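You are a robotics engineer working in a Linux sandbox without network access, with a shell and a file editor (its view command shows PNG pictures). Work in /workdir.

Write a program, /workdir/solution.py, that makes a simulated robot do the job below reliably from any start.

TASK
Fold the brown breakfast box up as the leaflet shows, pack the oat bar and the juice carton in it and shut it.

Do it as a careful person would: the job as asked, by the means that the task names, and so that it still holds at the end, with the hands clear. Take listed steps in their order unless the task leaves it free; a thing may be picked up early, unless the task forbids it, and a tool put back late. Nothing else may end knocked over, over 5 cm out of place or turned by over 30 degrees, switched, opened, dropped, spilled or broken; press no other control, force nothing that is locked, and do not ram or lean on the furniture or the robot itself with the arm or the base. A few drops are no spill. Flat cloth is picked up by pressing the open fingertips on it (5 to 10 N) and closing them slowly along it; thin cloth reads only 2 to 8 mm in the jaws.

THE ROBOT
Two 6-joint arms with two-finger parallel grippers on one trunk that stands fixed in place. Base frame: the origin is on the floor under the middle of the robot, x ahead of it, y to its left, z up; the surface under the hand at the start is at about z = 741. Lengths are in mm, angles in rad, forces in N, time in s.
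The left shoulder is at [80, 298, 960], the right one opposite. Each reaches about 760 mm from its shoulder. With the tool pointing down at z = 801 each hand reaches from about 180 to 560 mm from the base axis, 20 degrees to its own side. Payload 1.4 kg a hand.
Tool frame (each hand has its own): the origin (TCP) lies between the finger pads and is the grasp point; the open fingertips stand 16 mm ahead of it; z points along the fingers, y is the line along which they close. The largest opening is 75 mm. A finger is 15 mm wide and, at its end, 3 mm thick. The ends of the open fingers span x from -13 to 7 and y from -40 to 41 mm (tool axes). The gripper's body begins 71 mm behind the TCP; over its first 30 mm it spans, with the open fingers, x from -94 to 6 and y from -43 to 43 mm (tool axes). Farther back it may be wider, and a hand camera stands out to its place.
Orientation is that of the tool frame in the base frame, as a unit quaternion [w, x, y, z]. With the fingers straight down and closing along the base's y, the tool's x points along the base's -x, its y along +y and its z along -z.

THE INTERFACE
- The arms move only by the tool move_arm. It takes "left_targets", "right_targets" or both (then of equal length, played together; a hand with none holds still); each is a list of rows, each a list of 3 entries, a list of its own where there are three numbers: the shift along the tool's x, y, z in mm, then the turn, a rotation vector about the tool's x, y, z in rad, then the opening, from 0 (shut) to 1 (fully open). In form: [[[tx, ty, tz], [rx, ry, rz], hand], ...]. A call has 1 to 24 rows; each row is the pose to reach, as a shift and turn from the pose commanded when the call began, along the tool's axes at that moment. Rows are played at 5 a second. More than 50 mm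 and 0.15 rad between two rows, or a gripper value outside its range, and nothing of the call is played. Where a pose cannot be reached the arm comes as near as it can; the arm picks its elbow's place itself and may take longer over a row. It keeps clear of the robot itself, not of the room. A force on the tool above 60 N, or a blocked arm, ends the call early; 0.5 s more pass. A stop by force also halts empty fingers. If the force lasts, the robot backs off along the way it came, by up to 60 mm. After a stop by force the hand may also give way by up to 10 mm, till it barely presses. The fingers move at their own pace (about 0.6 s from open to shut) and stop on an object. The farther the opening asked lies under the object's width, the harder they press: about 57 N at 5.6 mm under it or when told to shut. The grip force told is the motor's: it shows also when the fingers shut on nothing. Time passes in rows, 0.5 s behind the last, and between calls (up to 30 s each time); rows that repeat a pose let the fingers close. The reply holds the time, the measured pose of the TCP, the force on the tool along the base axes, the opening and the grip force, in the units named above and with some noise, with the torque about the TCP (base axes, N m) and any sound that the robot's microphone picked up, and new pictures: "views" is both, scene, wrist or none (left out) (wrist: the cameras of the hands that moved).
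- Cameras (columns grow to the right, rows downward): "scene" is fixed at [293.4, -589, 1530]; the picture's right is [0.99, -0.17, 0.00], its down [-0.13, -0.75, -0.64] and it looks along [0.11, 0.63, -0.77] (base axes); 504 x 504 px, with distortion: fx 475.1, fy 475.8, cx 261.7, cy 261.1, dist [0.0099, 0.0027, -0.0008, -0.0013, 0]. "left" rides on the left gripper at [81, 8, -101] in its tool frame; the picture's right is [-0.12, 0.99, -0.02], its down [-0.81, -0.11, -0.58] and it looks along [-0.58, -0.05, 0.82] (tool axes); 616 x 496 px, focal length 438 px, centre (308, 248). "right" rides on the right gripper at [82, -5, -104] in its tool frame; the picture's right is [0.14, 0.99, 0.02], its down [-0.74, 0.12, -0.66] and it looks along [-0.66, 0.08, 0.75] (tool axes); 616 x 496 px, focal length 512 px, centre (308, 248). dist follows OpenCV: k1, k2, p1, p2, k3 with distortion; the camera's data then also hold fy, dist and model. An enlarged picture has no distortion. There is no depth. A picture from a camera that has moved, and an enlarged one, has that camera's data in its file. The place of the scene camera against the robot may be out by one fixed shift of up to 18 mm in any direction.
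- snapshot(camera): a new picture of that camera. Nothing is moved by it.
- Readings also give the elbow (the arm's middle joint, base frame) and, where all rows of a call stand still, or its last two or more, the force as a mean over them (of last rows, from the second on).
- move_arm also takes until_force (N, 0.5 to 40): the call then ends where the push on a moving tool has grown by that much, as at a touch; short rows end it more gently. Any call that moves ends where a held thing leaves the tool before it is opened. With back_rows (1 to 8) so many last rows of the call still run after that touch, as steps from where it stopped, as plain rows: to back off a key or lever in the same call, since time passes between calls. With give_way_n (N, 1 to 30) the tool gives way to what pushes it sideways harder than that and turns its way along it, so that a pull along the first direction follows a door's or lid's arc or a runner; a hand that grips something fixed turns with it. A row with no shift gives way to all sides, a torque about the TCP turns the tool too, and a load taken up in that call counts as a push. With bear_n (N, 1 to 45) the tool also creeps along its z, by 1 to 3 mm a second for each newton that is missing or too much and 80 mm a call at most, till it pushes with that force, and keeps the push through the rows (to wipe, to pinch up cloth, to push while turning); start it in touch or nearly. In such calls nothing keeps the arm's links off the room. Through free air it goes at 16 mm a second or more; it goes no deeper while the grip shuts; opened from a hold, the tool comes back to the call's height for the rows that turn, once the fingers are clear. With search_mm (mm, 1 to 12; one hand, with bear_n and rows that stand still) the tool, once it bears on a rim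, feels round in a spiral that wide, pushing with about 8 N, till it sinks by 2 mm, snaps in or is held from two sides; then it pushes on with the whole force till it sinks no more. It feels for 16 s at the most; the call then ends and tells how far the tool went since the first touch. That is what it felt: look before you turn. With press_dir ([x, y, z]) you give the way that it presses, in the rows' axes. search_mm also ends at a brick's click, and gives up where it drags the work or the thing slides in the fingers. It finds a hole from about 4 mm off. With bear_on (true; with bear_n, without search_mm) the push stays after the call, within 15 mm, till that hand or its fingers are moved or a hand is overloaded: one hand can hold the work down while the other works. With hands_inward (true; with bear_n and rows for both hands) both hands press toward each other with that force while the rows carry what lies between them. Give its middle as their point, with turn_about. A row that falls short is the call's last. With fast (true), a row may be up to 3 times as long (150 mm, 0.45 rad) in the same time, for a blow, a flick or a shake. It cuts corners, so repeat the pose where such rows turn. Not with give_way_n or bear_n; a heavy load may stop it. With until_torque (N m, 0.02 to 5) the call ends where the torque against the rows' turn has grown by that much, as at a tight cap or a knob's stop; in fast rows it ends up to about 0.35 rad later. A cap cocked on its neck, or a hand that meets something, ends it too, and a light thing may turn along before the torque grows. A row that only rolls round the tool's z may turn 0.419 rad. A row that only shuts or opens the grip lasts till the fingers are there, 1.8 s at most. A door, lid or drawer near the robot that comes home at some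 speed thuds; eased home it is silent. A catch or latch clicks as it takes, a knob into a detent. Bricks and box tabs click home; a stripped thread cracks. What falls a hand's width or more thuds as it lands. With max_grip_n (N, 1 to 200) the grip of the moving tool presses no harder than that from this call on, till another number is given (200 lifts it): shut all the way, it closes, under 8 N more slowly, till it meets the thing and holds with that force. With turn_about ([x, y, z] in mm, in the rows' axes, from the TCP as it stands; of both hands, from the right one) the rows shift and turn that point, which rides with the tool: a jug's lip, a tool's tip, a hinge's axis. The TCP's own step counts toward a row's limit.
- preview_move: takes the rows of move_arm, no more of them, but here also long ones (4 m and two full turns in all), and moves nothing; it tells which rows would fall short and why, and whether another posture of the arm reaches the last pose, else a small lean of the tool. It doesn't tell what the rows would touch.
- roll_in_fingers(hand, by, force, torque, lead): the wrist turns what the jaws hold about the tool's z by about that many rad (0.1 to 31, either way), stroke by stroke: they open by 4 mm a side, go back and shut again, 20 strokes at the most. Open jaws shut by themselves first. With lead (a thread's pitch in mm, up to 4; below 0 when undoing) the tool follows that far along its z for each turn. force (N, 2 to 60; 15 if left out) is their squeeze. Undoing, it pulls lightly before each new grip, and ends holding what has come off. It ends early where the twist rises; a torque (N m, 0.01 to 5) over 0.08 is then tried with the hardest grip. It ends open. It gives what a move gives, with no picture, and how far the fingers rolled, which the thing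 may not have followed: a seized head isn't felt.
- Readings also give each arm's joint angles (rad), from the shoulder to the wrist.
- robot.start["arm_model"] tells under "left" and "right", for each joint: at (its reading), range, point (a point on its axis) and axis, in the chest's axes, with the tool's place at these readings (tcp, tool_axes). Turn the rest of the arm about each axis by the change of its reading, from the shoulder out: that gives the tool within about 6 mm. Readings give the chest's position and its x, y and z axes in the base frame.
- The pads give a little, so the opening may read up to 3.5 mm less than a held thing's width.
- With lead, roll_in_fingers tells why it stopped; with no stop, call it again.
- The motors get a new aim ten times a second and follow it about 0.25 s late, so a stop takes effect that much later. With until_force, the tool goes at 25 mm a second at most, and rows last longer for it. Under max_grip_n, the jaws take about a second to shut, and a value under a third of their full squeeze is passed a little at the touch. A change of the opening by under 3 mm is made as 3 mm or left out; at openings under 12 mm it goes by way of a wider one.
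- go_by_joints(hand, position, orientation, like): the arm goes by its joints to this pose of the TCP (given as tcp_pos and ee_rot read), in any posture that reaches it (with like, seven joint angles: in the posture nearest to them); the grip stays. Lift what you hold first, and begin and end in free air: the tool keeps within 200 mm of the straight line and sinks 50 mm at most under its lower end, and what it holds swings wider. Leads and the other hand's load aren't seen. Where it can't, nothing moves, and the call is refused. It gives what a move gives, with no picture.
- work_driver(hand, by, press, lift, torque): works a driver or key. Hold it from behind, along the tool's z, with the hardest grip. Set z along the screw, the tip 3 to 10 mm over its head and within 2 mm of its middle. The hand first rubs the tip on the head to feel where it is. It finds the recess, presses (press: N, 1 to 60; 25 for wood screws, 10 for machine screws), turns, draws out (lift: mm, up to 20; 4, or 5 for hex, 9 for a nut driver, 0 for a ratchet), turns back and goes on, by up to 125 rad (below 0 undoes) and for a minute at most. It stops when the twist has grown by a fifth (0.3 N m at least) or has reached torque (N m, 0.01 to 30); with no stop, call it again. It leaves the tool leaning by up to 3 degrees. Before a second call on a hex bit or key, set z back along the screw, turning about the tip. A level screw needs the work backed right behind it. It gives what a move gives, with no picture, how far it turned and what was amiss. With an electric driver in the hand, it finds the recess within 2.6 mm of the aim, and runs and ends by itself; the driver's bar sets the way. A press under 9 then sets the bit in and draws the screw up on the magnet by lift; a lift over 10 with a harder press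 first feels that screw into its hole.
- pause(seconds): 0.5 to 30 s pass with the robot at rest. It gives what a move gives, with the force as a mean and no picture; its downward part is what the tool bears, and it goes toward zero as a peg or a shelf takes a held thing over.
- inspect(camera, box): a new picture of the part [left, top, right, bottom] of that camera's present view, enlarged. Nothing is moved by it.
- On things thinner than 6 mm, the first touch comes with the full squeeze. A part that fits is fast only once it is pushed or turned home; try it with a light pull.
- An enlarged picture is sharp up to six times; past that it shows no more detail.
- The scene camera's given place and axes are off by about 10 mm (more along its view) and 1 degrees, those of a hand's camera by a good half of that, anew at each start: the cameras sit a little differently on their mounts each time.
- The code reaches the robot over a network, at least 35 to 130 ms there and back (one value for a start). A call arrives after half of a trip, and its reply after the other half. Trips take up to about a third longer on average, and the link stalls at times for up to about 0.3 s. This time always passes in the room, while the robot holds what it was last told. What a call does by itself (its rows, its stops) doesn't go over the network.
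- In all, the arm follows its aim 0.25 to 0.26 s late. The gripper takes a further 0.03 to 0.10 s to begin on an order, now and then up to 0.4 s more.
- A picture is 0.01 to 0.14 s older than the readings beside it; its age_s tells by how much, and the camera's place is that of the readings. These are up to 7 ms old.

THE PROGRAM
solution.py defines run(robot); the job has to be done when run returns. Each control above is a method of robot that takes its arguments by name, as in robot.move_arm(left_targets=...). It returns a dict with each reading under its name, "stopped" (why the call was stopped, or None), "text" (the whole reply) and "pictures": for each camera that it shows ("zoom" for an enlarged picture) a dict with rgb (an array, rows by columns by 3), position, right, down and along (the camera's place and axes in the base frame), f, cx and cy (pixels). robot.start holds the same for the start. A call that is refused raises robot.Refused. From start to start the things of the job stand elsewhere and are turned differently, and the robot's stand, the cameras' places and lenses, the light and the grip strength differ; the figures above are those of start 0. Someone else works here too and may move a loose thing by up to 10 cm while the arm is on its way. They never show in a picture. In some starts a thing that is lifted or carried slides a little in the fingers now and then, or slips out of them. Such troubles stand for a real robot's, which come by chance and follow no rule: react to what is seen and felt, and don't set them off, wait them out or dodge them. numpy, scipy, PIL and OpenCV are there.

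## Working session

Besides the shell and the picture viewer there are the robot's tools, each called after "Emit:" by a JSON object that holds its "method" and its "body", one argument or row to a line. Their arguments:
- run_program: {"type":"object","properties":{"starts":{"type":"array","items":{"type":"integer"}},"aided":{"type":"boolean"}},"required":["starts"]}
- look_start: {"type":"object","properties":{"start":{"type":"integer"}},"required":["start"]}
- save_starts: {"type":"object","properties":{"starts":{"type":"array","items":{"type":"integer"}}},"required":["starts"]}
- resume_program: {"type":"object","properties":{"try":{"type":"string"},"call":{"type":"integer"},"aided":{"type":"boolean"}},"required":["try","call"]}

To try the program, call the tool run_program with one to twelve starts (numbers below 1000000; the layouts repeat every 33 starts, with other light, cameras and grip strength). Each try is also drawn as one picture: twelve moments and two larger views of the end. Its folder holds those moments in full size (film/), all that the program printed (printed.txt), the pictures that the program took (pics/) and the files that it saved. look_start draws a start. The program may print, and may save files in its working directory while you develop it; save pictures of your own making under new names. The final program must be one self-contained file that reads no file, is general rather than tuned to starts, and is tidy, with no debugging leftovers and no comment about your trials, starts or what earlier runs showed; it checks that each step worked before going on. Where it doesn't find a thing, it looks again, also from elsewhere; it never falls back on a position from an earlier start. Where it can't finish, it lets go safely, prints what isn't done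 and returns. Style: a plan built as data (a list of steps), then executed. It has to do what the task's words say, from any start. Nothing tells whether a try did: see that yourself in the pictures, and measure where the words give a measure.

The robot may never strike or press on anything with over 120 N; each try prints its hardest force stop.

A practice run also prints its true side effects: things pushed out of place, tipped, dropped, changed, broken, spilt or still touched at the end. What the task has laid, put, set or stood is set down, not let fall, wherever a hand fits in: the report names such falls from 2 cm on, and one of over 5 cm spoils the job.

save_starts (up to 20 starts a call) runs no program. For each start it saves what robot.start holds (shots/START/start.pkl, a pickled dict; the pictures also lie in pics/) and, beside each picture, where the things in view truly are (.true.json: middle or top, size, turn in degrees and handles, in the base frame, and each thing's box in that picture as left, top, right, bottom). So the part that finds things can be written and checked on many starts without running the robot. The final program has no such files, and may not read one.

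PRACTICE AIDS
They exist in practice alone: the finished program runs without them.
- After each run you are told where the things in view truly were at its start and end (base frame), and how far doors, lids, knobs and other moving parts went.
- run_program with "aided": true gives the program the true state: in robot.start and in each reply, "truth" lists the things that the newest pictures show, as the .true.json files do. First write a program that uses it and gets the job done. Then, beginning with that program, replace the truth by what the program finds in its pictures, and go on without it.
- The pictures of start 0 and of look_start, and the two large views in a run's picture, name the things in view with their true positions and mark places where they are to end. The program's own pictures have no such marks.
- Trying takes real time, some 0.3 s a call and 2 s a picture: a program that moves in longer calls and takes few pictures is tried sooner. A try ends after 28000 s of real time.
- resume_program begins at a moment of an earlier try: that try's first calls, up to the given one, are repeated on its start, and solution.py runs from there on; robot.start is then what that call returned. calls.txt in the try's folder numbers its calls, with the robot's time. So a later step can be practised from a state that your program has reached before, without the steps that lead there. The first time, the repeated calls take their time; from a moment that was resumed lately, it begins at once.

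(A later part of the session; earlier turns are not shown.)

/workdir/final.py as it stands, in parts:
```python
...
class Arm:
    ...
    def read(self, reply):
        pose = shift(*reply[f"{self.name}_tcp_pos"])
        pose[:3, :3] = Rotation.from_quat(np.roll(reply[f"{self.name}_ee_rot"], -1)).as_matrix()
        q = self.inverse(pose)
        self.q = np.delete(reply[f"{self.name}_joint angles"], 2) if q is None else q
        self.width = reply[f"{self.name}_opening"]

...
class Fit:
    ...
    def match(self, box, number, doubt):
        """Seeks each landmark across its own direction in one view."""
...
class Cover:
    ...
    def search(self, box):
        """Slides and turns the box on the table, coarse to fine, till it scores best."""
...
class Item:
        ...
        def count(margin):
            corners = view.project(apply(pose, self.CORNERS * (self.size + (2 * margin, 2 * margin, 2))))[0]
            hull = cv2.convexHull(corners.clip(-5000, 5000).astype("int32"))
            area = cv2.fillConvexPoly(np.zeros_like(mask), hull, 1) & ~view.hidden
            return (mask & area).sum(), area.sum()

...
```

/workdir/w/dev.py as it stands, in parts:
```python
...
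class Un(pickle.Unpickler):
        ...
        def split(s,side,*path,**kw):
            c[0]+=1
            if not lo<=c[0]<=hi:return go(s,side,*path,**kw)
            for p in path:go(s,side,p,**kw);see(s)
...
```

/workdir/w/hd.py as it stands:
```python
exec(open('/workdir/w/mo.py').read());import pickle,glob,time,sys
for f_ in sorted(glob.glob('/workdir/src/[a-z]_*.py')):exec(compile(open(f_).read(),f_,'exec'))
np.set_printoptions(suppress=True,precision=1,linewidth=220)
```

```bash
cd /workdir && cat src/j_pack.py src/k_lid.py src/z_plan.py src/e_items.py
```

```text
# ----------------------------------------------------------------------------------- packing

def look_inside(job, side, item):
    """Finds the box anew. Gives the place in it where a thing shows, if it does."""
    def own_points(view):
        """The points of the thing's colour that are not part of another thing's print."""
        own = item.seen_in(job.box, view)[:, :2]
        others = np.vstack([other.seen_in(job.box, view)[:, :2] for other in job.items.values() if other is not item])
        return own[(norm(own[:, None] - others, axis=-1) > 12).all(1)]

    steep, views = job.views_of(side, (-40 * side, 0, 20), [(0, 0, 0, 240)]), job.views_of(side, (0, 0, 20))
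    job.refit(views)
    points = max(map(own_points, steep + views), key=len)
    return shift(*(points.min(0) + points.max(0)) / 2, THICK) if len(points) > 24 else None


def carry(job, side, item, way):
    """Takes a gripped thing along a way in the box frame. Where the arm is stopped, it brings the thing back."""
    arm = job.arms[side]
    try:
        job.go(side, *[At(pose, force=item.weight * Z) for pose in way], speed=70)
        if not holds(job, side, item):
            raise Slip(f"the {item.name} has slipped")
    except Trouble:
        if holds(job, side, item):
            arm.halt()
            nearest = np.argmin([apart(arm.goal, job.box.pose @ pose)[0] for pose in way])
            job.go(side, *way[nearest::-1], speed=50)
        raise
    finally:
        item.pose = job.stand_at(*arm.goal[:2, 3], heading(arm.goal))


def pack(job, name, y, roll):
    """Lays a thing lengthwise in the box, at its own hand's end, while the other hand holds the box.

    The thing goes in rolled toward the front by `roll`, which keeps the hand off the open lid.
    """
    def at(x, y, z, roll=0):
        return shift(side * x, y, z + item.size[1] / 2 * abs(sin(roll))) @ rx(roll) @ rz(90 - 90 * side - flip) @ grip

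    item = job.items[name]
    side = side_of(job, item)
    arm = job.arms[side]
    hold_side_wall(job, -side, 450, 90 * side, -90 - 25 * side)
    if apart(item.pose, job.box.pose)[0] < 220 and (place := look_inside(job, side, item)) is not None:
        item.pose = job.box.pose @ place
        return
    put_aside(job, name)
    flip = 180 * (cos(heading(item.pose) - job.bearing(side, item.pose[:3, 3])) < 0)
    grip, x = grip_pose(item, flip, 20), min(91 - item.size[0] / 2, 36)
    if not take(job, item, grip):
        raise Trouble(f"the {name} was not taken")

    start = inv(job.box.pose) @ arm.goal
    carry(job, side, item, [start, shift(z=15) @ start, at(270, 50, 20), at(250, -15, 30), at(190, -15, 90, roll),
                            *[at(x, 0, 90, roll)] * 2, at(x, 0, 70, roll), at(x, y, 20, roll)])
    job.rig.settle(arm)
    job.go(side, at(x, y, THICK, roll), speed=30)
    job.go(side, At(opening=arm.width + 9), dwell=3)
    job.go(side, shift(z=20) @ arm.goal @ shift(z=-70), frame=BASE, speed=60, max_grip_n=200)
    if look_inside(job, side, item) is None:
        raise Trouble(f"the {name} does not show in the box")


def push_back(job, name):
    """Pushes a packed thing to the back wall, to make room before it."""
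    def at(y, z):
        return shift(x, y, z) @ rx(np.interp(y, (-20, 25), (0, 12))) @ mirrored(side, aim(0, 0, 20))

    item, side = job.items[name], job.free_sides()[0]
    x, before = np.clip((inv(job.box.pose) @ item.pose)[:2, 3] - (0, 42), (-45, -52), (45, -20))
    job.reach(side, at(before, 90), 0)
    job.go(side, at(before, 10), speed=80)
    job.rig.settle(job.arms[side])
    job.go(side, At(at(60 - item.size[1], 10), force=.7 * Y), speed=50, dwell=3)
    job.go(side, at(-5, 12), at(-20, 90), speed=80)
    place = look_inside(job, side, item)
    if place is None or place[1, 3] < 25:
        raise Trouble(f"the {name} is not at the back wall")


# ----------------------------------------------------------------------------------- the lid

def fold_flap(job):
    """Pinches the tuck flap on the upright lid and bends it forward."""
    def grip(flap, out=0):
        upright = shift(30, 66.5, 240) @ aim(0, 0, 50) @ shift(z=-out)
        return swung("flap", angles["back wall"], angles["lid"], flap) @ inv(swung("flap", 90)) @ upright

    angles = job.box.angles
    hold_side_wall(job, -1, 450, 110, -115)
    job.look(1, (60, 66, 170), {"lid": 3, "flap": 4}, ways=[(0, 0, 45)])
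    job.reach(1, grip(angles["flap"], 70), 50)
    job.go(1, grip(angles["flap"]))
    job.pinch(1)
    job.go(1, *map(grip, np.linspace(angles["flap"], 92, 7)), speed=80)
    job.rig.call("pause", seconds=3)
    job.go(1, *map(grip, (75, 60, 45)), speed=80)
    job.let_go(1)
    angles["flap"] = 42
    job.look(1, (60, 50, 170), {"lid": 3, "flap": 10}, ways=[(0, 0, 45)])
    if angles["flap"] < 25:
        raise Trouble("the flap is not folded")


def fold_wings(job):
    """Both hands fold the wings and lower the lid till they are between the side walls; one then presses it on."""
    def grip(side, lid, wing, out=0):
        fold = swung(wings[side], angles["back wall"], lid, wing)
        return fold @ mirrored(side, edge_grip(146, 214, 47, -43)) @ shift(z=-out)

    def both(lid, wing, push=(0, 0)):
        """Takes the lid and both wings from where they are to these angles."""
        stages = {side: np.linspace((angles["lid"], angles[name], push[0]), (lid, wing, push[1]), 5)
                  for side, name in wings.items()}
        job.together({side: [At(grip(side, *stage[:2]), force=-stage[2] * Z) for stage in stages[side]]
                      for side in NAMES}, speed=70)
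        angles.update({"lid": lid, **dict.fromkeys(wings.values(), wing)})

    def leaving(side):
        return [At(), At(opening=14), At(), At(), grip(side, 38, 88, 35), shift(45 * side, 0, 20) @ grip(side, 33, 75, 35)]

    def on_flap(lid, push=0, off=0):
        point = apply(swung("flap", angles["back wall"], lid, angles["flap"]), (35, 281, -2 - off))
        return At(shift(*point) @ aim(-60, -30, 35), 0, -push * Z)

    angles, wings = job.box.angles, {side: f"{name} wing" for side, name in NAMES.items()}
    views = [view for side in NAMES for view in job.views_of(side, (70 * side, 66, 110), [(0, 0, 30)])]
    job.refit(views, dict.fromkeys(("lid", "flap", *wings.values()), 3))
    for side, name in wings.items():
        job.reach(side, grip(side, angles["lid"], angles[name], 70), 40)
    job.together({side: [grip(side, angles["lid"], angles[name])] for side, name in wings.items()})
    job.pinch(*NAMES)
    both(angles["lid"], 50)
    job.box.pose = job.stand_at(452, 10, -89)
    both(angles["lid"], 93)
    both(34, 93, (2, 4.5))
    both(40, 91, (4.5, 5))
    job.check_pinch(*NAMES)
    angles.update({"lid": 38, **dict.fromkeys(wings.values(), 88)})
    job.together({1: leaving(1), -1: [At(force=-6 * Z)]}, speed=80)
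    job.reach(1, on_flap(38, off=35).pose, 0)
    job.go(1, on_flap(38), speed=50)
    job.together({-1: leaving(-1), 1: [on_flap(42, 4)]}, speed=80)
    job.go(1, *[on_flap(angle, 3) for angle in (47, 51, 55)], speed=40)
    job.rig.call("pause", seconds=8)
    job.go(1, on_flap(52, 1), on_flap(45), on_flap(40, off=30), speed=40)
    angles["lid"] = 42
    look_at_lid(job, dict.fromkeys(wings.values(), 10))
    if angles["lid"] < 27 or min(angles[name] for name in wings.values()) < 45:
        raise Trouble("the wings are not between the side walls")
    angles.update(dict.fromkeys(wings.values(), 88))


def look_at_lid(job, creases=()):
    views = [view for side in NAMES for view in job.views_of(side, (20 * side, -10, 70))]
    return job.refit(views, {"lid": 10, "flap": 15, **dict(creases)})


def flap_is_in(job):
    _, y, z = apply(folded(job.box.angles)["flap"], (0, 328, 0))
    return job.box.angles["lid"] > 80 or y > -76 and z < 66


def lift_lid(job):
    """Raises a lid whose flap has come down before the front wall, with a fingertip under its corner."""
    def under(lid, out=0):
        point = apply(swung("lid", angles["back wall"], lid), (80, 263, 22))
        return shift(*point) @ aim(180, 0, 75) @ shift(z=-out)

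    angles = job.box.angles
    job.reach(1, under(angles["lid"], 60), 0)
    job.go(1, under(angles["lid"], 22), speed=50)
    job.rig.settle(job.arms[1])
    job.go(1, *map(under, np.linspace(angles["lid"], 34, 6)), under(36, 60), speed=40)
    angles["lid"] = 42
    look_at_lid(job)
    if angles["lid"] > 56:
        raise Trouble("the lid does not come up again")


def tuck_flap(job):
    """One finger bends the flap under the half-shut lid; the other then takes the lid down with it.

    The left hand backs the box meanwhile.
    """
    def on_flap(lid, flap, push=0):
        point = apply(swung("flap", angles["back wall"], lid, flap), (10, 301, 0))
        opening = np.interp(flap, (90, 120), (FULL, 56))
        return one_finger(point, rx(8) @ aim(0, 0, 27), -Y, opening, push * unit((10, 66.5, 70) - point))

    def on_lid(lid, tilt, opening, push, down):
        point = apply(swung("lid", angles["back wall"], lid), (10, 220, 0))
        return one_finger(point, rx(tilt) @ aim(0, 0, 27), Y, opening, push * Y - down * Z)

    def behind(y, out=0):
        return shift(10, y, 50) @ aim(190, 185, 61) @ shift(z=-out)

    def press(at):
        job.together({1: [at], -1: [At(force=-at.force * Y)]}, speed=50, dwell=1)
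        for arm in job.arms.values():
            arm.insist()

    angles = job.box.angles
    if flap_is_in(job):
        return
    if angles["lid"] > 53:
        lift_lid(job)
    lid, flap = angles["lid"], angles["flap"]
    job.reach(-1, behind(96, 60), 0)
    job.go(-1, behind(96), behind(82), speed=50)
    job.reach(1, shift(0, -10, 35) @ on_flap(lid, flap).pose, FULL)
    for angle, bend in zip(np.linspace(lid, 46, 7), np.linspace(flap, 118, 7)):
        press(on_flap(angle, bend, min((bend - flap) / 10, 5)))
    for stage in ((49, 8, 45, 4, 4), (56, 15, 44, 2, 5.5), (63, 22, 44, 1, 6), (70, 27, 44, 1, 6.5), (71, 27, 44, 1, 6.5)):
        press(on_lid(*stage))
    for stage in ((72, 21, 52, 0, 6.5), (75, 10, 66, 0, 6.5), (83, 5, FULL, 0, 8), (90, 5, FULL, 0, 10)):
        press(on_lid(*stage))
    for arm in job.arms.values():
        arm.relax()
    job.together({1: [At(), shift(z=60) @ on_lid(90, 5, FULL, 0, 0).pose], -1: [behind(96), behind(96, 60)]}, speed=80)
    angles.update({"lid": 86, "flap": 93})
    look_at_lid(job)
    if not flap_is_in(job):
        raise Trouble("the flap is not in the box")


def press_lid(job):
    def on_lid(lid, push=0, off=0):
        point = apply(swung("lid", angles["back wall"], lid), (0, 250, -2.5 - off))
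        return At(shift(*point) @ rx(15) @ aim(-90), 60, -push * Z)

    angles = job.box.angles
    tuck_flap(job)
    job.rest(-1)
    job.reach(1, on_lid(angles["lid"], off=30).pose, 60)
    job.go(1, *map(on_lid, np.linspace(angles["lid"], 91, 4), (0, 2, 3, 4)), on_lid(91, 12), speed=35)
    job.rig.call("pause", seconds=10)
    job.go(1, on_lid(91), on_lid(91, off=60))
    angles.update({"lid": 90, "flap": 90})
    look_at_lid(job)
    if angles["lid"] <= 80:
        raise Trouble("the lid does not stay shut")


def set_box_down(job):
    hold_side_wall(job, -1, 410, 0, -90)
    job.let_go(-1, 30, 90)


# ---------------------------------------------------------------------------------- the plan

# `creases` names those that may stand at any angle when the step has gone wrong.
Step = namedtuple("Step", "title action arguments creases", defaults=((), ()))

PLAN = [
    Step("find the things and calibrate", learn_the_place),
    Step("put the oat bar aside", put_aside, ["oat bar"]),
    Step("put the juice carton aside", put_aside, ["juice carton"]),
    Step("square the blank", square_blank),
    Step("lay the oat bar ready", put_aside, ["oat bar"]),
    Step("lay the juice carton ready", put_aside, ["juice carton"]),
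    Step("raise the back wall", raise_back_wall, [], ["back wall", "right back ear"]),
    Step("raise the front wall", raise_front_wall, [], ["front wall", "right front ear"]),
    Step("crease the front wall", crease_front_wall, [], ["front wall"]),
    Step("fold the right back ear in", fold_ear, [1, 1], ["right back ear"]),
    Step("fold the right front ear in", fold_ear, [1, -1], ["right front ear"]),
    Step("roll the right side wall over its ears", roll_side_wall, [1], side_parts(1)),
    Step("take the box by its right wall", hold_side_wall, [1, 425, 0, -90]),
    Step("fold the left back ear in", fold_ear, [-1, 1], ["left back ear"]),
    Step("fold the left front ear in", fold_ear, [-1, -1], ["left front ear"]),
    Step("roll the left side wall over its ears", roll_side_wall, [-1], side_parts(-1)),
    Step("pack the oat bar", pack, ["oat bar", 22, 14]),
    Step("push the oat bar to the back", push_back, ["oat bar"]),
    Step("pack the juice carton", pack, ["juice carton", -17, -4]),
    Step("fold the tuck flap", fold_flap, [], ["flap"]),
    Step("set the box down", set_box_down),
    Step("fold the wings into the box", fold_wings, [], ["lid", "right wing", "left wing"]),
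    Step("tuck the flap in", tuck_flap, [], ["lid", "flap"]),
    Step("press the lid shut", press_lid, [], ["lid"]),
]
TRIES = 3


def carry_out(job, step):
    for attempt in range(1, TRIES + 1):
        try:
            if attempt > 1:
                job.recover(step.creases)
            return step.action(job, *step.arguments)
        except Trouble as trouble:
            print(f"Could not {step.title} (attempt {attempt}): {trouble}.")
    raise Trouble(f"could not {step.title}")


def run(robot):
    job = Job(robot)
    for number, step in enumerate(PLAN):
        try:
            carry_out(job, step)
        except Trouble:
            print("Not done: " + "; ".join(rest.title for rest in PLAN[number:]) + ".")
            job.free_hands()
            break
    else:
        print("The box is folded, packed and shut.")
    for side in NAMES:
        with suppress(Trouble):
            job.rest(side)


FLOOR_TONES = (-1.35, -1.48, -1.8)  # log colour of the box's inside against the grey table


class Item:
    """A thing to pack. Its pose is on the table under its middle, with x along its length."""

    CORNERS = np.array(list(itertools.product((-.5, .5), (-.5, .5), (0, 1))))
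    WAYS = np.c_[cos(np.arange(0, 360, 10)), sin(np.arange(0, 360, 10))]

    def __init__(self, name, size, weight, grip, colour):
        self.name, self.weight, self.grip, self.colour = name, weight, grip, colour
        self.usual = self.size = np.array(size, float)
        self.pose = None

    def block(self):
        return Block(self.pose @ shift(z=self.size[2] / 2), self.size / 2)

    def mask(self, view):
        tones = np.log(view.raw / view.camera.white)
        return (self.colour(*cv2.split(tones)) & ~view.hidden & (view.raw.max(-1) > 25)).astype("uint8")

    def spot(self, view, level):
        """The likeliest patch of this thing's colour on the table: its merit, place and outline."""
        mask, balanced = self.mask(view), view.raw / view.camera.white
        grey = (np.ptp(np.log(balanced), axis=-1) < .17) & (balanced[..., 1] > .4)
        count, labels = cv2.connectedComponents(cv2.dilate(mask, np.ones((45, 45))))
        found = []
        for label in np.flatnonzero(np.bincount(labels[mask > 0], minlength=count) > 150):
            hull = cv2.convexHull(np.argwhere((labels == label) & (mask > 0))[:, ::-1].astype("int32"))[:, 0]
            ground = view.on_level(hull, level + self.size[2] / 2)
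            place, sides, _ = cv2.minAreaRect(ground[:, :2].astype("f"))
            ring = cv2.polylines(np.zeros_like(mask), [hull], True, 1, 30)
            ring = (cv2.fillConvexPoly(ring, hull, 0) > 0) & ~view.hidden
            fill = max(sides) / self.usual[0]
            if 130 < place[0] < 740 and abs(place[1]) < 660 and .3 < fill < 1.9 and grey[ring].mean() > .3:
                found.append((grey[ring].mean() * min(fill, 1), np.array([*place, level]), hull))
        return max(found, key=lambda entry: entry[0], default=None)

    def measure(self, views, level):
        """Fits a brick to the outlines in some views. Gives how well it fits, in mm."""
        spots = [(view, *spot[1:]) for view in views if (spot := self.spot(view, level))]
        if not spots:
            return np.inf
        sights = []
        for view, place, hull in spots:
            edge = cv2.dilate(np.pad(view.hidden[1:-1, 1:-1], 1, constant_values=1).astype("uint8"), np.ones((13, 13)))
            outermost = hull[(hull @ self.WAYS.T).argmax(0)]
            sights.append((view, (outermost * self.WAYS).sum(1), edge[outermost[:, 1], outermost[:, 0]] > 0,
                           view.project(place)[1] / view.focal))

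        def brick(values, shape):
            return shift(*values[:2], level) @ rz(values[2]), shape * (1 + values[[3, 3, 4]] / 100)

        def misfit(values, shape):
            pose, size = brick(values, shape)
            rows = [values[3:] / 2 + (values[3:] / 8) ** 5]
            for view, extent, cut, scale in sights:
                over = ((view.project(apply(pose, self.CORNERS * size))[0] @ self.WAYS.T).max(0) - extent) * scale - .5
                rows.append(np.where(over < 0, over, ~cut * over / (1 + abs(over)) ** .7))
            return np.concatenate(rows)

        fits = [(least_squares(misfit, [*spots[0][1][:2], angle, 0, 0], args=(shape,), max_nfev=30), shape)
                for shape in (self.usual, self.usual[[0, 2, 1]]) for angle in (0, 45, 90, 135)]
        best, shape = min(fits, key=lambda entry: entry[0].cost)
        self.pose, self.size = brick(best.x, shape)
        whole = sum(np.mean(~cut) for _, _, cut, _ in sights)
        return np.sqrt(np.mean(best.fun ** 2)) if whole > .85 else 9.

    def seen_at(self, pose, view, slack):
        """Whether a view shows this thing's colour at a pose, and next to none just beside it."""
        def count(margin):
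            corners = view.project(apply(pose, self.CORNERS * (self.size + (2 * margin, 2 * margin, 2))))[0]
            hull = cv2.convexHull(corners.clip(-5000, 5000).astype("int32"))
            area = cv2.fillConvexPoly(np.zeros_like(mask), hull, 1) & ~view.hidden
            return (mask & area).sum(), area.sum()

        mask = self.mask(view)
        (within, area), (near, _), (around, _) = count(0), count(slack), count(slack + 20)
        return within > .08 * area + 50 and near > .96 * around

    def seen_in(self, box, view):
        """The points within the box's walls, 2 mm apart, where a view shows this thing's colour.

        The light in there is dim and brown, so colours are judged against the floor's.
        """
        grid = np.dstack([*np.mgrid[-98:99:2, -62:63:2], np.full((99, 63), THICK + self.size[2])])
        pixels, depth = view.project(apply(box.pose, grid))
        walls = ray_lengths(box.panels(), view.pose[:3, 3], view.rays(pixels.reshape(-1, 2))).min(1)
        shown = (walls.reshape(depth.shape) > depth) & (sample(view.hidden.astype("f"), pixels) == 0)
        if not shown.any():
            return grid[shown]
        tones = [np.log(sample(channel, pixels)) for channel in cv2.split(view.raw)]
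        shown &= self.colour(*(tone - np.median(tone[shown]) + usual for tone, usual in zip(tones, FLOOR_TONES)))
        return grid[cv2.morphologyEx(shown.astype("uint8"), cv2.MORPH_OPEN, np.ones((3, 3))) > 0]


def breakfast():
    return {"oat bar": Item("oat bar", (111, 38, 18), .4, 6, lambda r, g, b: (g - r > .17) & (g - b > .08)),
            "juice carton": Item("juice carton", (82.5, 48, 31), 1.3, 6,
                                 lambda r, g, b: (r - b > .7) & (r - g > .3) & (r > -1))}
```

```bash
cd /workdir && cat w/dev.py; cat w/lg; cat w/ov; cat w/build.py
```

```text
# development harness: state persistence, truth comparison, montage
exec(open('/workdir/w/hd.py').read());import os,traceback
short=lambda n:''.join(w[0] for w in n.split()) if n not in('flap','lid') else n
class Dev:n=0;truth={};ims=[];fits=[];W=None;log=None;verbose=0;job=None;fresh=set()
def say(*a,loud=0):
    if Dev.log is None:Dev.log=open('log.txt','w')
    print(*a,file=Dev.log,flush=True)
    if loud or Dev.verbose:print(*a)
_call=Rig.call
def call(s,control,**kw):
    r=_call(s,control,**kw);Dev.n+=1
    t=[l for l in r['text'].split('\n') if l and not l.startswith(('left_','right_','chest','time_s','taken')) and 'joints allow' not in l and 'cy of its own' not in l]
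    if t or r['stopped']:say('   !!',Dev.n,str(t)[:150].replace('; the commanded pose is now the measured one',''))
    if r.get('truth'):
        if control!='snapshot' or Dev.moved:Dev.truth={}
        Dev.truth.update({t['name'].replace('brown breakfast box','').strip().replace('tuck flap','flap').replace('lid wing','wing'):t for t in r['truth']})
    Dev.moved=control!='snapshot'
    return r
Rig.call=call;Dev.moved=1
def true_box():
    T=Dev.truth
    if '' not in T:return None
    t=T[''];Q=[(complex(*p),complex(*T[n]['pivot'][:2])) for n,p in(('front wall',(0,-66.5)),('back wall',(0,66.5)),('left outer wall',(-108.3,0)),('right outer wall',(108.3,0))) if n in T]+[(0,complex(*t['centre'][:2]))]
    a,c=np.array(Q).T;z=((c-c.mean())*np.conj(a-a.mean())).sum()+3300*np.exp(1j*np.radians(t['yaw']));z/=abs(z);o=c.mean()-z*a.mean()
    return shift(o.real,o.imag,t['centre'][2]-1.5)@rz(np.degrees(np.angle(z)))
def addim(im,label=''):
    im=im[::-1,::-1].copy();cv2.putText(im,f'{Dev.n} {label}',(4,34),0,1.2,(255,255,0),3);Dev.ims.append(im);cv2.imwrite(f'o{Dev.n:03}_{len(Dev.ims):03}.jpg',im[...,::-1])
def flush():
    cv2.imwrite('/workdir/w/m.png',np.zeros((8,8),'uint8'))
    if Dev.ims:
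        n=len(Dev.ims)
        for f in('m.png','/workdir/w/m.png'):montage(Dev.ims,2 if n<5 else 3 if n<10 else 4 if n<21 else 5 if n<31 else 6,1100 if n<21 else 1300,f)
def report(box,was=None):
    o='';B=true_box()
    if was is not None:D=inv(was.pose)@box.pose;o+=f'moved {D[:3,3]} {heading(D):.1f} '
    if B is not None and Dev.W is not None:D=inv(Dev.W@B)@box.pose;o+=f"ERR {D[:3,3]} {heading(D):.1f}"+(f" t{Dev.truth['']['tilt']}" if Dev.truth['']['tilt'] else '')
    for n in CREASES:
        t=Dev.truth.get(n,{}).get('now');e=box.angles[n]
        if (t is not None and abs(t-e)>3.5) or (was is not None and abs(e-Dev.last.get(n,0))>4):o+=f" {short(n)}={e:.0f}"+('' if t is None else f'({t:.0f})');Dev.last[n]=e
    return o
Dev.last={}
_adopt=Job.adopt
def adopt(s,fit,*a,**k):
    say(f'   # {Dev.n} {fit.support():.2f}/{fit.agrees.sum()}',report(fit.box,s.box))
    for v in fit.views:addim(overlay(v,fit.box))
    if Dev.keep:
        V=[copy.deepcopy(v) for v in fit.views]
        for v in V:v.raw=(v.raw-.5).clip(0,255).astype('uint8')
        dump((Dev.n,V,s.box,fit.box,Dev.truth,Dev.W,Dev.args),f'fit{Dev.n:03}.pkl')
    return _adopt(s,fit,*a,**k)
_refit=Job.refit
def refit(s,views,creases=None,loose=ON_TABLE):Dev.args=(creases,loose);return _refit(s,views,creases,loose)
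Job.refit=refit;Dev.args=None
Job.adopt=adopt;Dev.keep=1
def peek(job,side,box=True):
    v=job.view(side);say(f'   o {Dev.n}',report(job.box));addim(overlay(v,job.box if box else None))
def angs(job,side,names=None):
    job.rig.call('snapshot',camera=NAMES[side]);n=NAMES[side][0]
    say('    ',*[f"{short(k)}={t['now']}" for k,t in sorted(Dev.truth.items()) if 'now' in t and short(k) in (names or ('bw','fw',n+'ow',n+'wt',n+'iw'))],*([] if true_box() is None else ['box at',(D:=inv(job.box.pose)@Dev.W@true_box())[:3,3],round(heading(D),1)]))
def scene(job,p=(0,0,60),half=100):
    c=job.rig.call('snapshot',camera='scene')['pictures']['scene'];d=apply(job.box.pose,p)-c['position'];z=d@c['along']
    u,v=np.clip(np.array([d@c['right'],d@c['down']])/z*c['f']+(c['cx'],c['cy']),half,504-half)
    im=job.rig.call('inspect',camera='scene',box=[int(u-half),int(v-half),int(u+half),int(v+half)])['pictures']['zoom']['rgb'];addim(cv2.resize(im[49:-49],(616,496))[::-1,::-1]);say(f'   s {Dev.n}',report(job.box))
_measure=Item.measure
def measure(s,views,level,*a,**k):
    e=_measure(s,views,level,*a,**k);t=Dev.truth.get(s.name);o=''
    if t and Dev.W is not None and s.pose is not None:o=f"ERR {(s.block().pose[:3,3]-apply(Dev.W,t['centre']))} {wrap(heading(s.pose)-heading(Dev.W)-t['yaw']-90*(s.name[0]=='j'),180):.0f} true size {t['size']}"
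    say(f'   i {Dev.n} {s.name} {e:.1f}',*([] if s.pose is None else [s.pose[:2,3],round(heading(s.pose)),s.size]),o)
    for v in views[-1:]:
        im=overlay(v,None)
        if s.pose is not None:cv2.polylines(im,[cv2.convexHull(v.project(apply(s.pose,s.CORNERS*s.size))[0].astype('int32'))],1,(255,0,255),2)
        if Dev.items:addim(im)
    return e
Item.measure=measure;Dev.items=1
_tog=Job.together
def together(s,paths,frame=None,**kw):
    _tog(s,paths,frame,**kw);F=inv(s.box.pose if frame is None else frame);o=[]
    for k in paths:
        a=s.arms[k];g,J=a.statics(a.q);fr=a.friction*(FRICTION+LOAD_FRICTION*abs(g));f=np.linalg.lstsq((J[:3]/STIFFNESS/fr).T,(a.command-a.q+a.sag*g/STIFFNESS)/fr-a.motion,rcond=None)[0]
        o.append(f"{a.name[0]} {(F@a.goal)[:3,3].round().astype(int)} e{(F@a.tip()-F@a.goal)[:3,3]} f{F[:3,:3]@f} w{a.width}"+(f" rot{np.degrees(rotvec(F@a.tip()@inv(F@a.goal)))}\n     q{a.q} lack{(a.lack()*1e3).round()} lead{((a.command-a.q)*1e3).round()} m{a.motion}\n" if Dev.joints else ''))
    if Dev.moves:say(Dev.n,' | '.join(o))
Job.together=together;Dev.moves=1;Dev.joints=0
class Pk(pickle.Pickler):
    def persistent_id(s,o):
        if isinstance(o,type) and globals().get(o.__name__) is o and o.__name__ in('Job','Rig','Arm','Camera','View','Box','Item','Block','At'):return o.__name__
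        if o is Dev.robot:return 'robot'
        if callable(o) and getattr(o,'__name__','')=='<lambda>':return 'lambda'
class Un(pickle.Unpickler):
    def persistent_load(s,k):return Dev.robot if k=='robot' else None if k=='lambda' else globals()[k]
Dev.robot=object()
def dump(o,f):Pk(open(f,'wb')).dump(o)
def undump(f):return Un(open(f,'rb')).load()
def mark(job,name):
    dump((job,Dev.W,Dev.n,Dev.last),f'state_{Dev.n}.pkl');say(f'== {Dev.n}: {name}')
def restore(run,n):
    job,Dev.W,Dev.n,Dev.last=undump(glob.glob(f'/workdir/runs/{run}*/state_{n}.pkl')[0])
    class R:start=pickle.load(open('/workdir/shots/6/start.pkl','rb'))
    new=Job(R)
    for a,b in [(job,new),(job.rig,new.rig)]+[(job.arms[s],new.arms[s]) for s in NAMES]+[(job.items[k],new.items[k]) for k in job.items]:a.__dict__={**b.__dict__,**a.__dict__}
    for k,i in breakfast().items():
        for a in('colour','grip','weight'):setattr(job.items[k],a,getattr(i,a))
    return job
def logged(f):
    def g(job,*a):
        try:return f(job,*a)
        except Trouble as e:say('RETRY',Dev.n,e,[f'{f.name}:{f.lineno}' for f in traceback.extract_tb(e.__traceback__) if '/src/' in f.filename][:3]);dump((job,Dev.W,Dev.n,Dev.last),f'state_{Dev.n}.pkl');raise
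    return g
def develop(robot,first=0,last=99,resume=None,after=None,**opt):
    Dev.robot=robot
    for k,v in opt.items():setattr(Dev,k,v)
    job=restore(*resume) if resume else Job(robot);Dev.job=job;t=time.time()
    if 'before' in opt:opt['before'](job)
    try:
        for i,step in list(enumerate(PLAN))[first:last]:
            mark(job,f'{i} {step.title}');carry_out(job,step._replace(action=logged(step.action)))
            if i==0:
                T=[k for k in robot.start.get('truth',[]) if k['name'].startswith('brown')];Dev.truth={t['name'][20:]:t for t in T};B=true_box()
                if B is None:job.face(1,job.box.pose[:3,3]);job.view(1);B=true_box();job.rest(1)
                if B is not None:Dev.W=job.box.pose@inv(B)
                say('box',job.box.pose[:3,3],round(heading(job.box.pose)),'far',round(job.far))
                for a in job.arms.values():say(a.errors,a.friction,a.sag*100)
        mark(job,'end')
        if after:after(job);mark(job,'end2')
        say(f'done {time.time()-t:.0f}s',loud=1)
    except Trouble as e:say('TROUBLE',Dev.n,e,[f'{f.name}:{f.lineno}' for f in traceback.extract_tb(e.__traceback__) if '/src/' in f.filename][:3],loud=1)
    except Exception:say(traceback.format_exc()[-900:],loud=1)
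    dump((job,Dev.W,Dev.n,Dev.last),'state_last.pkl');flush()

def stepwise(lo,hi,see):
    "split the moves of calls lo..hi (counted unsplit) into single waypoints, calling see(job) after each"
    def f(job):
        go=Job.go;c=[0]
        def split(s,side,*path,**kw):
            c[0]+=1
            if not lo<=c[0]<=hi:return go(s,side,*path,**kw)
            for p in path:go(s,side,p,**kw);see(s)
        Job.go=split
    return f
_seen_in=Item.seen_in
def seen_in(s,box,view):
    P=_seen_in(s,box,view);say(f'   in {Dev.n} {s.name[0]} {len(P)}',*([P.min(0)[:2],P.max(0)[:2]] if len(P) else []))
    if Dev.inside:addim(overlay(view,None))
    return P
Item.seen_in=seen_in;Dev.inside=0
#!/bin/bash
n=$(ls /workdir/runs | tail -1 | cut -c1-3)
for f in /workdir/runs/${RUN:-$n}*/log.txt; do echo $f | cut -d/ -f4; grep -v '^\[' $f | sed -n "/${1:-.}/,${2:+/$2/}$([ -z "$2" ] && echo '$')p" | sed -E 's/ +/ /g; s/\[ /[/g; s/ [rl](wt|iw)=(89|9[01])\([89][0-9]\)//g' | cut -c1-170; done
#!/usr/bin/env python
# w/ov run_start:lo-hi ... (or run_start:-k for the last k) -> w/m.png
import sys,glob,cv2,os
exec(open('/workdir/w/mo.py').read())
ims=[]
for a in sys.argv[1:]:
    r,s=a.split(':');n,_,st=r.partition('_');F=sorted(glob.glob(f'/workdir/runs/{n}_start{st or "*"}/o*.jpg'))
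    if s.startswith('-'):F=F[int(s):]
    else:
        R=[(int(p.split('-')[0]),int(p.split('-')[-1])) for p in s.split(',')];F=[f for f in F if any(lo<=int(os.path.basename(f)[1:].split('_')[0])<=hi for lo,hi in R)]
    for f in F:
        im=cv2.imread(f)[...,::-1].copy();cv2.putText(im,'s'+st,(520,34),0,1.2,(255,0,0),3);ims.append(im)
n=len(ims);montage(ims,2 if n<5 else 3 if n<10 else 4 if n<21 else 5,1100 if n<21 else 1300,'/workdir/w/m.png')
import glob,re
s=''.join(open(f).read() for f in sorted(glob.glob('/workdir/src/[a-z]_*.py')))
s=re.sub(r'^ +angs\(job.*\n','',s,flags=re.M)
open('/workdir/final.py','w').write(s);compile(s,'final.py','exec');print(len(s.splitlines()),'lines')
```

```bash
cd /workdir && RUN=118_start51 w/lg '== .*: 8 ' | cut -c1-150
```

```text
118_start51
== 200: 8 crease the front wall
202 r [-35 -130 25] e[6.5 -6.5 -4.6] f[-0.7 1.1 0.2] w0.0
203 r [-35 -27 41] e[-0.6 -1.7 0.8] f[0.1 4. -4.6] w0.0 | l [-91 66 56] e[-0.6 2.2 2.1] f[-0.2 -0.9 -0.8] w2.4
204 r [-35 -15 23] e[-0.7 -4.4 4.1] f[-0.3 10.8 -18. ] w0.0 | l [-91 66 56] e[-0.8 3.8 -2.4] f[-0.7 -1.8 0.8] w2.4
206 r [-35 -46 54] e[1.4 15.6 1.6] f[0.2 1.3 0.2] w0.0 | l [-91 66 56] e[-0.7 3.6 -2.1] f[-0.8 -2.3 0.8] w2.4
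207 r [-35 -110 120] e[-1.4 2.7 0.6] f[0.2 -0.6 0.1] w0.0 | l [-91 66 56] e[-0.6 3.5 -2.4] f[-0.9 0.6 0.9] w2.4
 # 211 0.76/574 moved [0.1 3.9 0. ] -0.4 ERR [0.5 -1.4 0.8] 0.1 fw=98(97) bw=96(95) rfe=-44(-44) lfe=-20(-44)
== 211: 9 fold the right back ear in
212 l [-91 71 57] e[-0.2 2.1 -0.8] f[-0.8 0.3 -2.8] w2.4
215 r [148 82 20] e[-0.8 -2.9 -0.5] f[0.3 0.3 0.7] w0.0
216 r [73 42 23] e[-4.7 -15.2 -11.5] f[1.7 2.1 2.3] w0.0
217 r [73 42 23] e[-3.5 -13.6 -11. ] f[2.7 1.8 4.1] w0.0
218 r [73 42 23] e[-3.1 -10.3 -9.2] f[3.9 0.8 6. ] w0.0
219 r [73 42 23] e[-2.4 -8.7 -6.8] f[4.5 0.6 7. ] w0.0
221 r [177 37 89] e[0.7 3.2 1.6] f[-0. -1.2 -0.4] w0.0
 # 225 0.84/634 moved [-7.2 14.2 2.9] 2.8 ERR [0.4 -0.9 0.7] 0.1 t2 bw=86(85) rbe=53(53) lfe=-20(-44)
RETRY 225 the ear does not stay folded ['fold_ear:44']
226 r [161 -44 170] e[-0.2 -0.2 -0.1] f[-0. 0.2 -0.3] w75.0
227 r [450 -177 975] e[3. 1.2 1.1] f[-0.4 -0.1 -0.2] w75.0
228 l [-89 70 56] e[-2.4 1.1 -0. ] f[0.6 -0.4 -1.3] w2.4
 # 233 0.92/587 moved [0.4 -0.8 -0.1] -0.6 ERR [0.2 -0.4 0.6] 0.2 t2 lfe=-20(-44)
234 l [-90 70 56] e[-1.7 1.7 0.3] f[0.5 -0.2 -3.3] w2.4
237 r [149 58 22] e[-3.2 -1.8 1.5] f[1.2 -0. 1.2] w0.0
238 r [73 42 23] e[-1. 3.3 1.4] f[0.9 0.1 1.3] w0.0
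240 r [177 37 89] e[0.2 2.6 1.1] f[0.2 -1. -0. ] w0.0
 # 244 0.87/591 moved [1.1 0.4 0. ] 0.3 ERR [0.7 -1. 0.6] -0.1 t1 rbe=93(89) lfe=-20(-43)
== 244: 10 fold the right front ear in
245 l [-91 69 56] e[-1.2 2. 0.4] f[-0.1 -0.9 -2.9] w2.4
248 r [112 -118 28] e[2.8 -8.8 -3.9] f[-0.5 1.1 -0.6] w0.0
249 r [73 -38 18] e[2.2 5. 0.1] f[-0.2 -1.1 0.1] w0.0
251 r [177 -33 82] e[0.6 3.7 1.5] f[0.1 -0.8 -0.1] w0.0
 # 255 0.86/544 moved [-0.3 -0.5 -0.4] -0.3 ERR [1.1 -0.5 1.3] 0.2 t1 fw=91(90) rfe=88(84) rbe=93(89) lfe=-20(-43)
== 255: 11 roll the right side wall over its ears
257 l [-98 69 57] e[-1.5 1.6 7.3] f[0.8 0.1 -0.8] w2.4 | r [268 0 10] e[-2.5 -9.2 -7. ] f[0.3 1.1 1.1] w0.0
258 r [232 0 10] e[-2.1 -2.4 -0.3] f[0.7 0.1 0.7] w0.0
259 l [-90 69 55] e[-1.1 2.4 1.1] f[0.4 -0.6 -6.7] w2.4 | r [225 0 30] e[1.5 -0.3 -4.1] f[0.2 -0.5 1.2] w0.0
260 r [100 15 117] e[-1.6 -0.8 0.1] f[-1.4 0.2 -0.7] w0.0
261 r [105 15 83] e[-4.2 1.4 9.4] f[-1.2 0.7 -2.7] w68.0
262 r [85 15 52] e[-3.4 -4.2 -3.1] f[-0.1 -0.4 -2.2] w61.0
263 r [92 15 32] e[-0.6 -2.9 1. ] f[-1.6 1.9 -4.6] w34.5
264 r [103 15 17] e[-4.9 0.9 4.6] f[1.3 -0.5 -0.7] w19.2
265 r [104 15 17] e[-3.5 -2. -0.6] f[1.4 -1.6 1.1] w14.2
266 l [-90 67 55] e[-1.4 2.4 -0.2] f[0.1 -0.7 -2.4] w2.4
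267 r [104 24 21] e[-3.4 -3.6 -3.7] f[0.8 -0.9 -6.7] w20.7
268 r [104 24 21] e[-3.9 -2.8 -3. ] f[1.1 -1.8 -11.1] w9.9
269 r [104 24 21] e[-4.1 -3.3 -3.5] f[1.2 -2.1 -10.7] w13.7
270 r [104 24 21] e[-2.6 -2.7 -3.3] f[1. -2.4 -10.4] w9.0
271 r [104 24 21] e[-2.2 -3.3 -3.6] f[0.8 -1.5 -11.4] w13.9
272 r [104 24 21] e[-3.2 -3.4 -3.6] f[0.9 -1.6 -13.4] w9.0
273 r [104 24 21] e[-3.4 -3.3 -3.6] f[1. -1.8 -13.1] w13.9
274 r [104 24 21] e[-2. -3.4 -3.6] f[0.9 -2.2 -12.6] w8.8
275 r [104 24 21] e[-2.3 -3.6 -3.8] f[0.8 -1.4 -13.6] w13.9
276 r [104 24 21] e[-2.8 -3.2 -3.9] f[1.1 -2.3 -16.6] w9.2
277 r [104 24 21] e[-4. -3.4 -4.1] f[1.3 -2.6 -16.1] w13.9
278 r [104 24 21] e[-2.8 -3.6 -4. ] f[1.2 -2.7 -16. ] w8.8
279 r [104 24 21] e[-5.1 -4. -4.1] f[1.4 -2.1 -16.8] w13.7
280 r [104 24 21] e[-4.2 -4.3 -5.6] f[1.5 -2.7 -20.4] w9.2
281 r [104 24 21] e[-5. -4.2 -6. ] f[1.6 -2.8 -20.2] w13.8
282 r [104 24 21] e[-4.5 -4.2 -5.9] f[1.6 -3. -19.9] w9.9
283 r [104 24 21] e[-5. -4.4 -6. ] f[1.6 -3. -19.9] w13.8
284 r [104 24 21] e[-5.1 -5. -5.9] f[1.5 -2.4 -20.7] w9.0
285 r [104 24 21] e[-5.6 -4.8 -6. ] f[1.6 -2.5 -20.5] w13.7
286 r [104 24 110] e[-1.4 1.6 3.4] f[0. 0.3 -1.1] w23.8
 # 290 0.84/531 moved [0.9 -0.6 -0.8] 0.2 ERR [1.2 -0.9 2.5] 0.0 row=90 rwt=90(69) riw=90(109) lfe=-20(-43)
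RETRY 290 the tabs did not click ['roll_side_wall:121', 'seat_tabs:138']
291 r [132 -23 177] e[-0.1 -0.2 -0.2] f[-0. 0.1 -0.3] w74.8
292 r [467 -151 979] e[1.8 0.8 0.5] f[-0. 0.1 -0.6] w74.8
293 l [-92 70 55] e[-0.6 -0.2 -0.9] f[-0.1 -0.3 -0.9] w2.4
 # 298 0.87/606 moved [-0.7 -0.6 -1.3] 0.4 ERR [0.8 -1.5 1.2] -0.0 rfe=92(90) rwt=90(70) riw=96 lfe=-20(-43)
301 l [-90 71 56] e[-1.7 -0.1 0.4] f[0.7 -0.2 -6.8] w2.4 | r [118 15 72] e[-1.5 -0.6 1. ] f[0.5 -0.1 0.3] w74.8
302 r [85 15 52] e[-0.8 -13.5 -13.7] f[-0.2 0.1 -1.5] w61.0
RETRY 302 the side wall has slipped off the finger ['roll_side_wall:104']
303 r [84 2 38] e[1.8 -0.1 -0.3] f[-0.4 0.3 -0.4] w75.0
304 r [465 -108 826] e[2.3 -0.9 0.2] f[-0.8 -0.1 0.8] w75.0
305 l [-92 72 56] e[-0.4 0.2 -0.9] f[0.2 0.1 -1.1] w2.4
 # 310 0.83/570 moved [-0.8 0.2 -0.5] -0.1 ERR [0.6 -0.9 0.6] -0.2 rfe=64 row=52 rwt=53(49) riw=61(66) lfe=-20(-43)
311 l [-91 73 56] e[0.2 -1.2 -0.4] f[-0.2 -0.1 -3.2] w2.4
314 r [155 -43 22] e[18.1 0.9 -0.6] f[-7.9 5.4 -8.8] w0.0
315 r [73 -41 22] e[2.9 7.1 1.9] f[-0.7 -1.1 -0.4] w0.0
317 r [177 -36 87] e[-4.1 3. 6.8] f[-0. 0.2 -2.7] w0.0
 # 321 0.52/340 moved [19.5 3.9 1.2] 1.8 ERR [24. -1.7 1.8] 0.3 fw=85 rfe=100(85) rwt=53(44) lfe=-20(-43)
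323 l [-116 72 54] e[-3.8 0.3 6.3] f[2.7 2.2 -0.6] w2.4 | r [268 0 10] e[-2.2 4.1 17. ] f[-0.5 1.3 -3.7] w0.0
324 r [232 0 10] e[-2.3 4.2 16.2] f[-0.1 0.5 -2.4] w0.0
325 l [-108 72 54] e[-5.3 2.9 0.6] f[2.2 -0.6 -8. ] w2.4 | r [225 0 30] e[-0.2 -0.2 0.1] f[0.1 -0.2 0.1] w0.0
326 r [114 15 64] e[-4.3 -1.9 10.8] f[-2.3 2.1 -3.1] w0.0
327 r [104 15 83] e[5.3 1.9 10.4] f[-4.8 3.1 -4.1] w68.2
328 r [85 15 52] e[19.9 6. 9.2] f[-6.9 6.6 -12.5] w61.0
329 r [85 15 52] e[-1.7 -9.1 -10.6] f[0.5 -2.1 0.8] w61.0
RETRY 329 the side wall has slipped off the finger ['roll_side_wall:104']
TROUBLE 329 could not roll the right side wall over its ears ['carry_out:45']
```

```bash
cd /workdir && cat > w/t16.py <<'E'
import glob,re,sys
for f in sorted(sum([glob.glob(f'runs/{r}_*/log.txt') for r in sys.argv[1:]],[])):
    L=open(f).read().splitlines();out=[]
    for side in 'rl':
        idx=[i for i,l in enumerate(L) if re.match(r'\d+ %s \[ *-?10[45] +24 +21\]'%side,l)]
        if not idx:continue
        seg=L[idx[0]-6:idx[-1]+3];n0=int(L[idx[0]].split()[0])
        cl=[int(l.split()[1])-n0 for l in seg if 'click' in l and '!!' in l for _ in range(l.count('click'))]
        e=[re.sub(' +',' ',re.search(r'e\[.*?\]',L[i])[0])+re.search(r' w[\d.]+',L[i])[0] for i in idx[:3]]
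        out.append(f'{side} n={len(idx)//2} clicks{cl} {e[1:]}')
    print(f.split('/')[1],*out)
E
python w/t16.py 110 111 112 113 114 115 116 118
```

```text
110_start11 r n=4 clicks[8, 8] ['e[ 1.3 -2.3 0.6] w8.6', 'e[-0.2 -2.2 0.3] w13.7'] l n=1 clicks[2, 2] ['e[ 0.8 -1.2 -0.4] w9.4', 'e[ 2.1 -1.6 -1.1] w14.0']
110_start12 r n=1 clicks[2, 2] ['e[ 1.8 -2.9 -2.8] w9.0', 'e[ 0.6 -2.8 -3.1] w13.8'] l n=1 clicks[2, 2] ['e[ 3.5 -0.2 1. ] w9.0', 'e[ 4.7 -0.6 -0.3] w13.8']
110_start13 r n=7 clicks[14, 14] ['e[ 0.3 -1.1 0. ] w8.8', 'e[-0.6 -1.1 0. ] w13.6'] l n=1 clicks[2, 2] ['e[2.8 0.4 2.7] w9.1', 'e[4.6 0.4 1.3] w14.0']
110_start14 r n=1 clicks[2, 2] ['e[-2.8 1.7 1.4] w9.0', 'e[-3.9 0.3 -0.3] w14.0'] l n=1 clicks[2, 2] ['e[ 4.4 -1.8 0.5] w8.6', 'e[ 5.5 -1.8 -0.5] w13.7']
110_start15 r n=1 clicks[0, 0] ['e[-0.7 0.2 -2.1] w8.7', 'e[-1.2 -0.5 -2.3] w13.7'] l n=1 clicks[2, 2] ['e[2.5 1.4 4. ] w9.1', 'e[4.1 1. 2.8] w13.9']
110_start16 r n=1 clicks[2, 2] ['e[ 1.2 -0.9 1.1] w8.7', 'e[-0.3 -2.3 -0.3] w13.7'] l n=1 clicks[2, 2] ['e[2. 1.8 2.9] w8.7', 'e[3.4 1.2 1.9] w13.7']
110_start17 r n=7 clicks[14, 14] ['e[-0.3 0.1 1.5] w8.8', 'e[-2.2 0.1 1.5] w13.9'] l n=2 clicks[4, 4] ['e[4.8 0.5 1.6] w9.5', 'e[6.2 0.6 1.7] w14.3']
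110_start18 r n=1 clicks[2, 2] ['e[-1.5 -0.7 -1. ] w9.0', 'e[-2.7 -1.1 -1.9] w13.7'] l n=1 clicks[1, 1] ['e[2.2 1.1 3.6] w9.0', 'e[3.5 0.9 3.4] w13.7']
110_start19 r n=2 clicks[4, 4] ['e[-1.6 -3.9 -0.8] w16.1', 'e[-1.5 -3.8 -0.8] w16.1'] l n=1 clicks[2, 2] ['e[ 2.7 -0.3 1.5] w8.9', 'e[ 3.8 -0.3 -0.2] w13.7']
110_start34 r n=4 clicks[8, 8] ['e[-2. -6.5 -2.3] w16.1', 'e[-2.1 -6.6 -2.3] w16.1'] l n=5 clicks[10, 10] ['e[1.1 0.9 3.7] w9.9', 'e[2.4 0.9 3.9] w13.8']
110_start5 r n=1 clicks[2, 2] ['e[-0.7 -0. -0.5] w8.6', 'e[-2. 0.4 -1. ] w13.5'] l n=1 clicks[2, 2] ['e[3.9 0.4 1.7] w8.6', 'e[5.2 0.4 0.9] w13.5']
110_start6 r n=2 clicks[4, 4] ['e[-3.5 -2.6 -0.6] w16.5', 'e[-2.6 -2.9 -1.3] w16.5'] l n=28 clicks[] ['e[ -3. -8.3 -10.9] w7.3', 'e[ -3.6 -9.8 -11.6] w14.3']
111_start6
112_start12
113_start12
114_start6 l n=1 clicks[2, 2] ['e[ 6.4 -0.7 0.4] w9.7', 'e[ 7.6 -1.1 -0.6] w14.0']
115_start6 l n=19 clicks[] ['e[-0.8 -4.6 -6.3] w7.3', 'e[-0.6 -4.2 -6.1] w14.0']
116_start6
118_start12 r n=1 clicks[2, 2] ['e[ 1.5 -1.9 -0.4] w8.6', 'e[ 1. -2.9 -1.9] w13.4'] l n=1 clicks[2, 2] ['e[ 4. -3.1 0.3] w8.6', 'e[ 3.8 -3.4 -1.2] w13.4']
118_start33 r n=1 clicks[2, 2] ['e[ 3.6 -5.3 -1.9] w9.1', 'e[ 2.9 -6.5 -4.1] w14.1'] l n=1 clicks[2, 2] ['e[ 1.3 -5. -0.6] w9.2', 'e[ 1.5 -6.5 -2.2] w14.3']
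118_start35 r n=7 clicks[14, 14] ['e[1. 0.4 0.8] w9.1', 'e[0.1 0.5 0.9] w14.1'] l n=9 clicks[18, 18] ['e[-0.7 0.9 2.1] w8.8', 'e[0.9 0.6 2.1] w13.7']
118_start36 r n=1 clicks[0, 0] ['e[-1.7 -2.4 -1.3] w8.8', 'e[-2.9 -2.2 -1.6] w13.8'] l n=1 clicks[2, 2] ['e[ 3.9 -1.2 0.8] w8.6', 'e[ 5. -1.7 -0.2] w13.4']
118_start37 r n=3 clicks[6, 6] ['e[-3.9 -9. -2.4] w16.0', 'e[-3.8 -9. -2.4] w16.0'] l n=5 clicks[10, 10] ['e[ 4.4 -5.6 2.2] w15.3', 'e[ 3.9 -5.9 2. ] w15.5']
118_start39 r n=1 clicks[2, 2] ['e[-1.4 -0.6 -0.7] w8.8', 'e[-2.2 -1.3 -2.1] w13.7'] l n=1 clicks[0, 0] ['e[ 6.3 -1.8 -1.3] w9.0', 'e[ 7.3 -2.3 -1.4] w13.7']
118_start40 r n=1 clicks[0, 0] ['e[ 0.2 -1.7 -0.4] w8.8', 'e[-1. -1.6 -0.6] w13.8'] l n=4 clicks[8, 8] ['e[3. 1. 2.3] w10.0', 'e[4.6 1.8 3.1] w13.8']
118_start41 r n=6 clicks[12, 12] ['e[ 1.4 -2.7 -2.6] w8.8', 'e[ 0.3 -2.9 -2.7] w13.8'] l n=1 clicks[-2, -2] ['e[ 2.9 -3.1 -1.2] w8.8', 'e[ 4.1 -2.4 -0.7] w13.6']
118_start42 r n=3 clicks[6, 6] ['e[-1.1 -0.4 3.3] w8.6', 'e[-2.8 -0.7 3.2] w13.8'] l n=1 clicks[2, 2] ['e[2. 1.2 2.4] w9.1', 'e[3.2 0.1 0.7] w13.9']
118_start43 r n=9 clicks[18, 18] ['e[-1. -0.5 -0.5] w8.7', 'e[-2.6 0. 0.2] w13.6'] l n=7 clicks[14, 14] ['e[ 1.1 -1.7 0.7] w9.9', 'e[ 2.2 -1.8 0.7] w13.9']
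118_start49 r n=9 clicks[18, 18] ['e[-4.5 -4.3 -2.5] w16.2', 'e[-4.2 -4.4 -2.4] w16.6'] l n=5 clicks[10, 10] ['e[4.7 0.1 2.3] w13.7', 'e[ 4.1 -0.1 2.4] w15.1']
118_start51 r n=9 clicks[] ['e[-3.9 -2.8 -3. ] w9.9', 'e[-4.1 -3.3 -3.5] w13.7']
```

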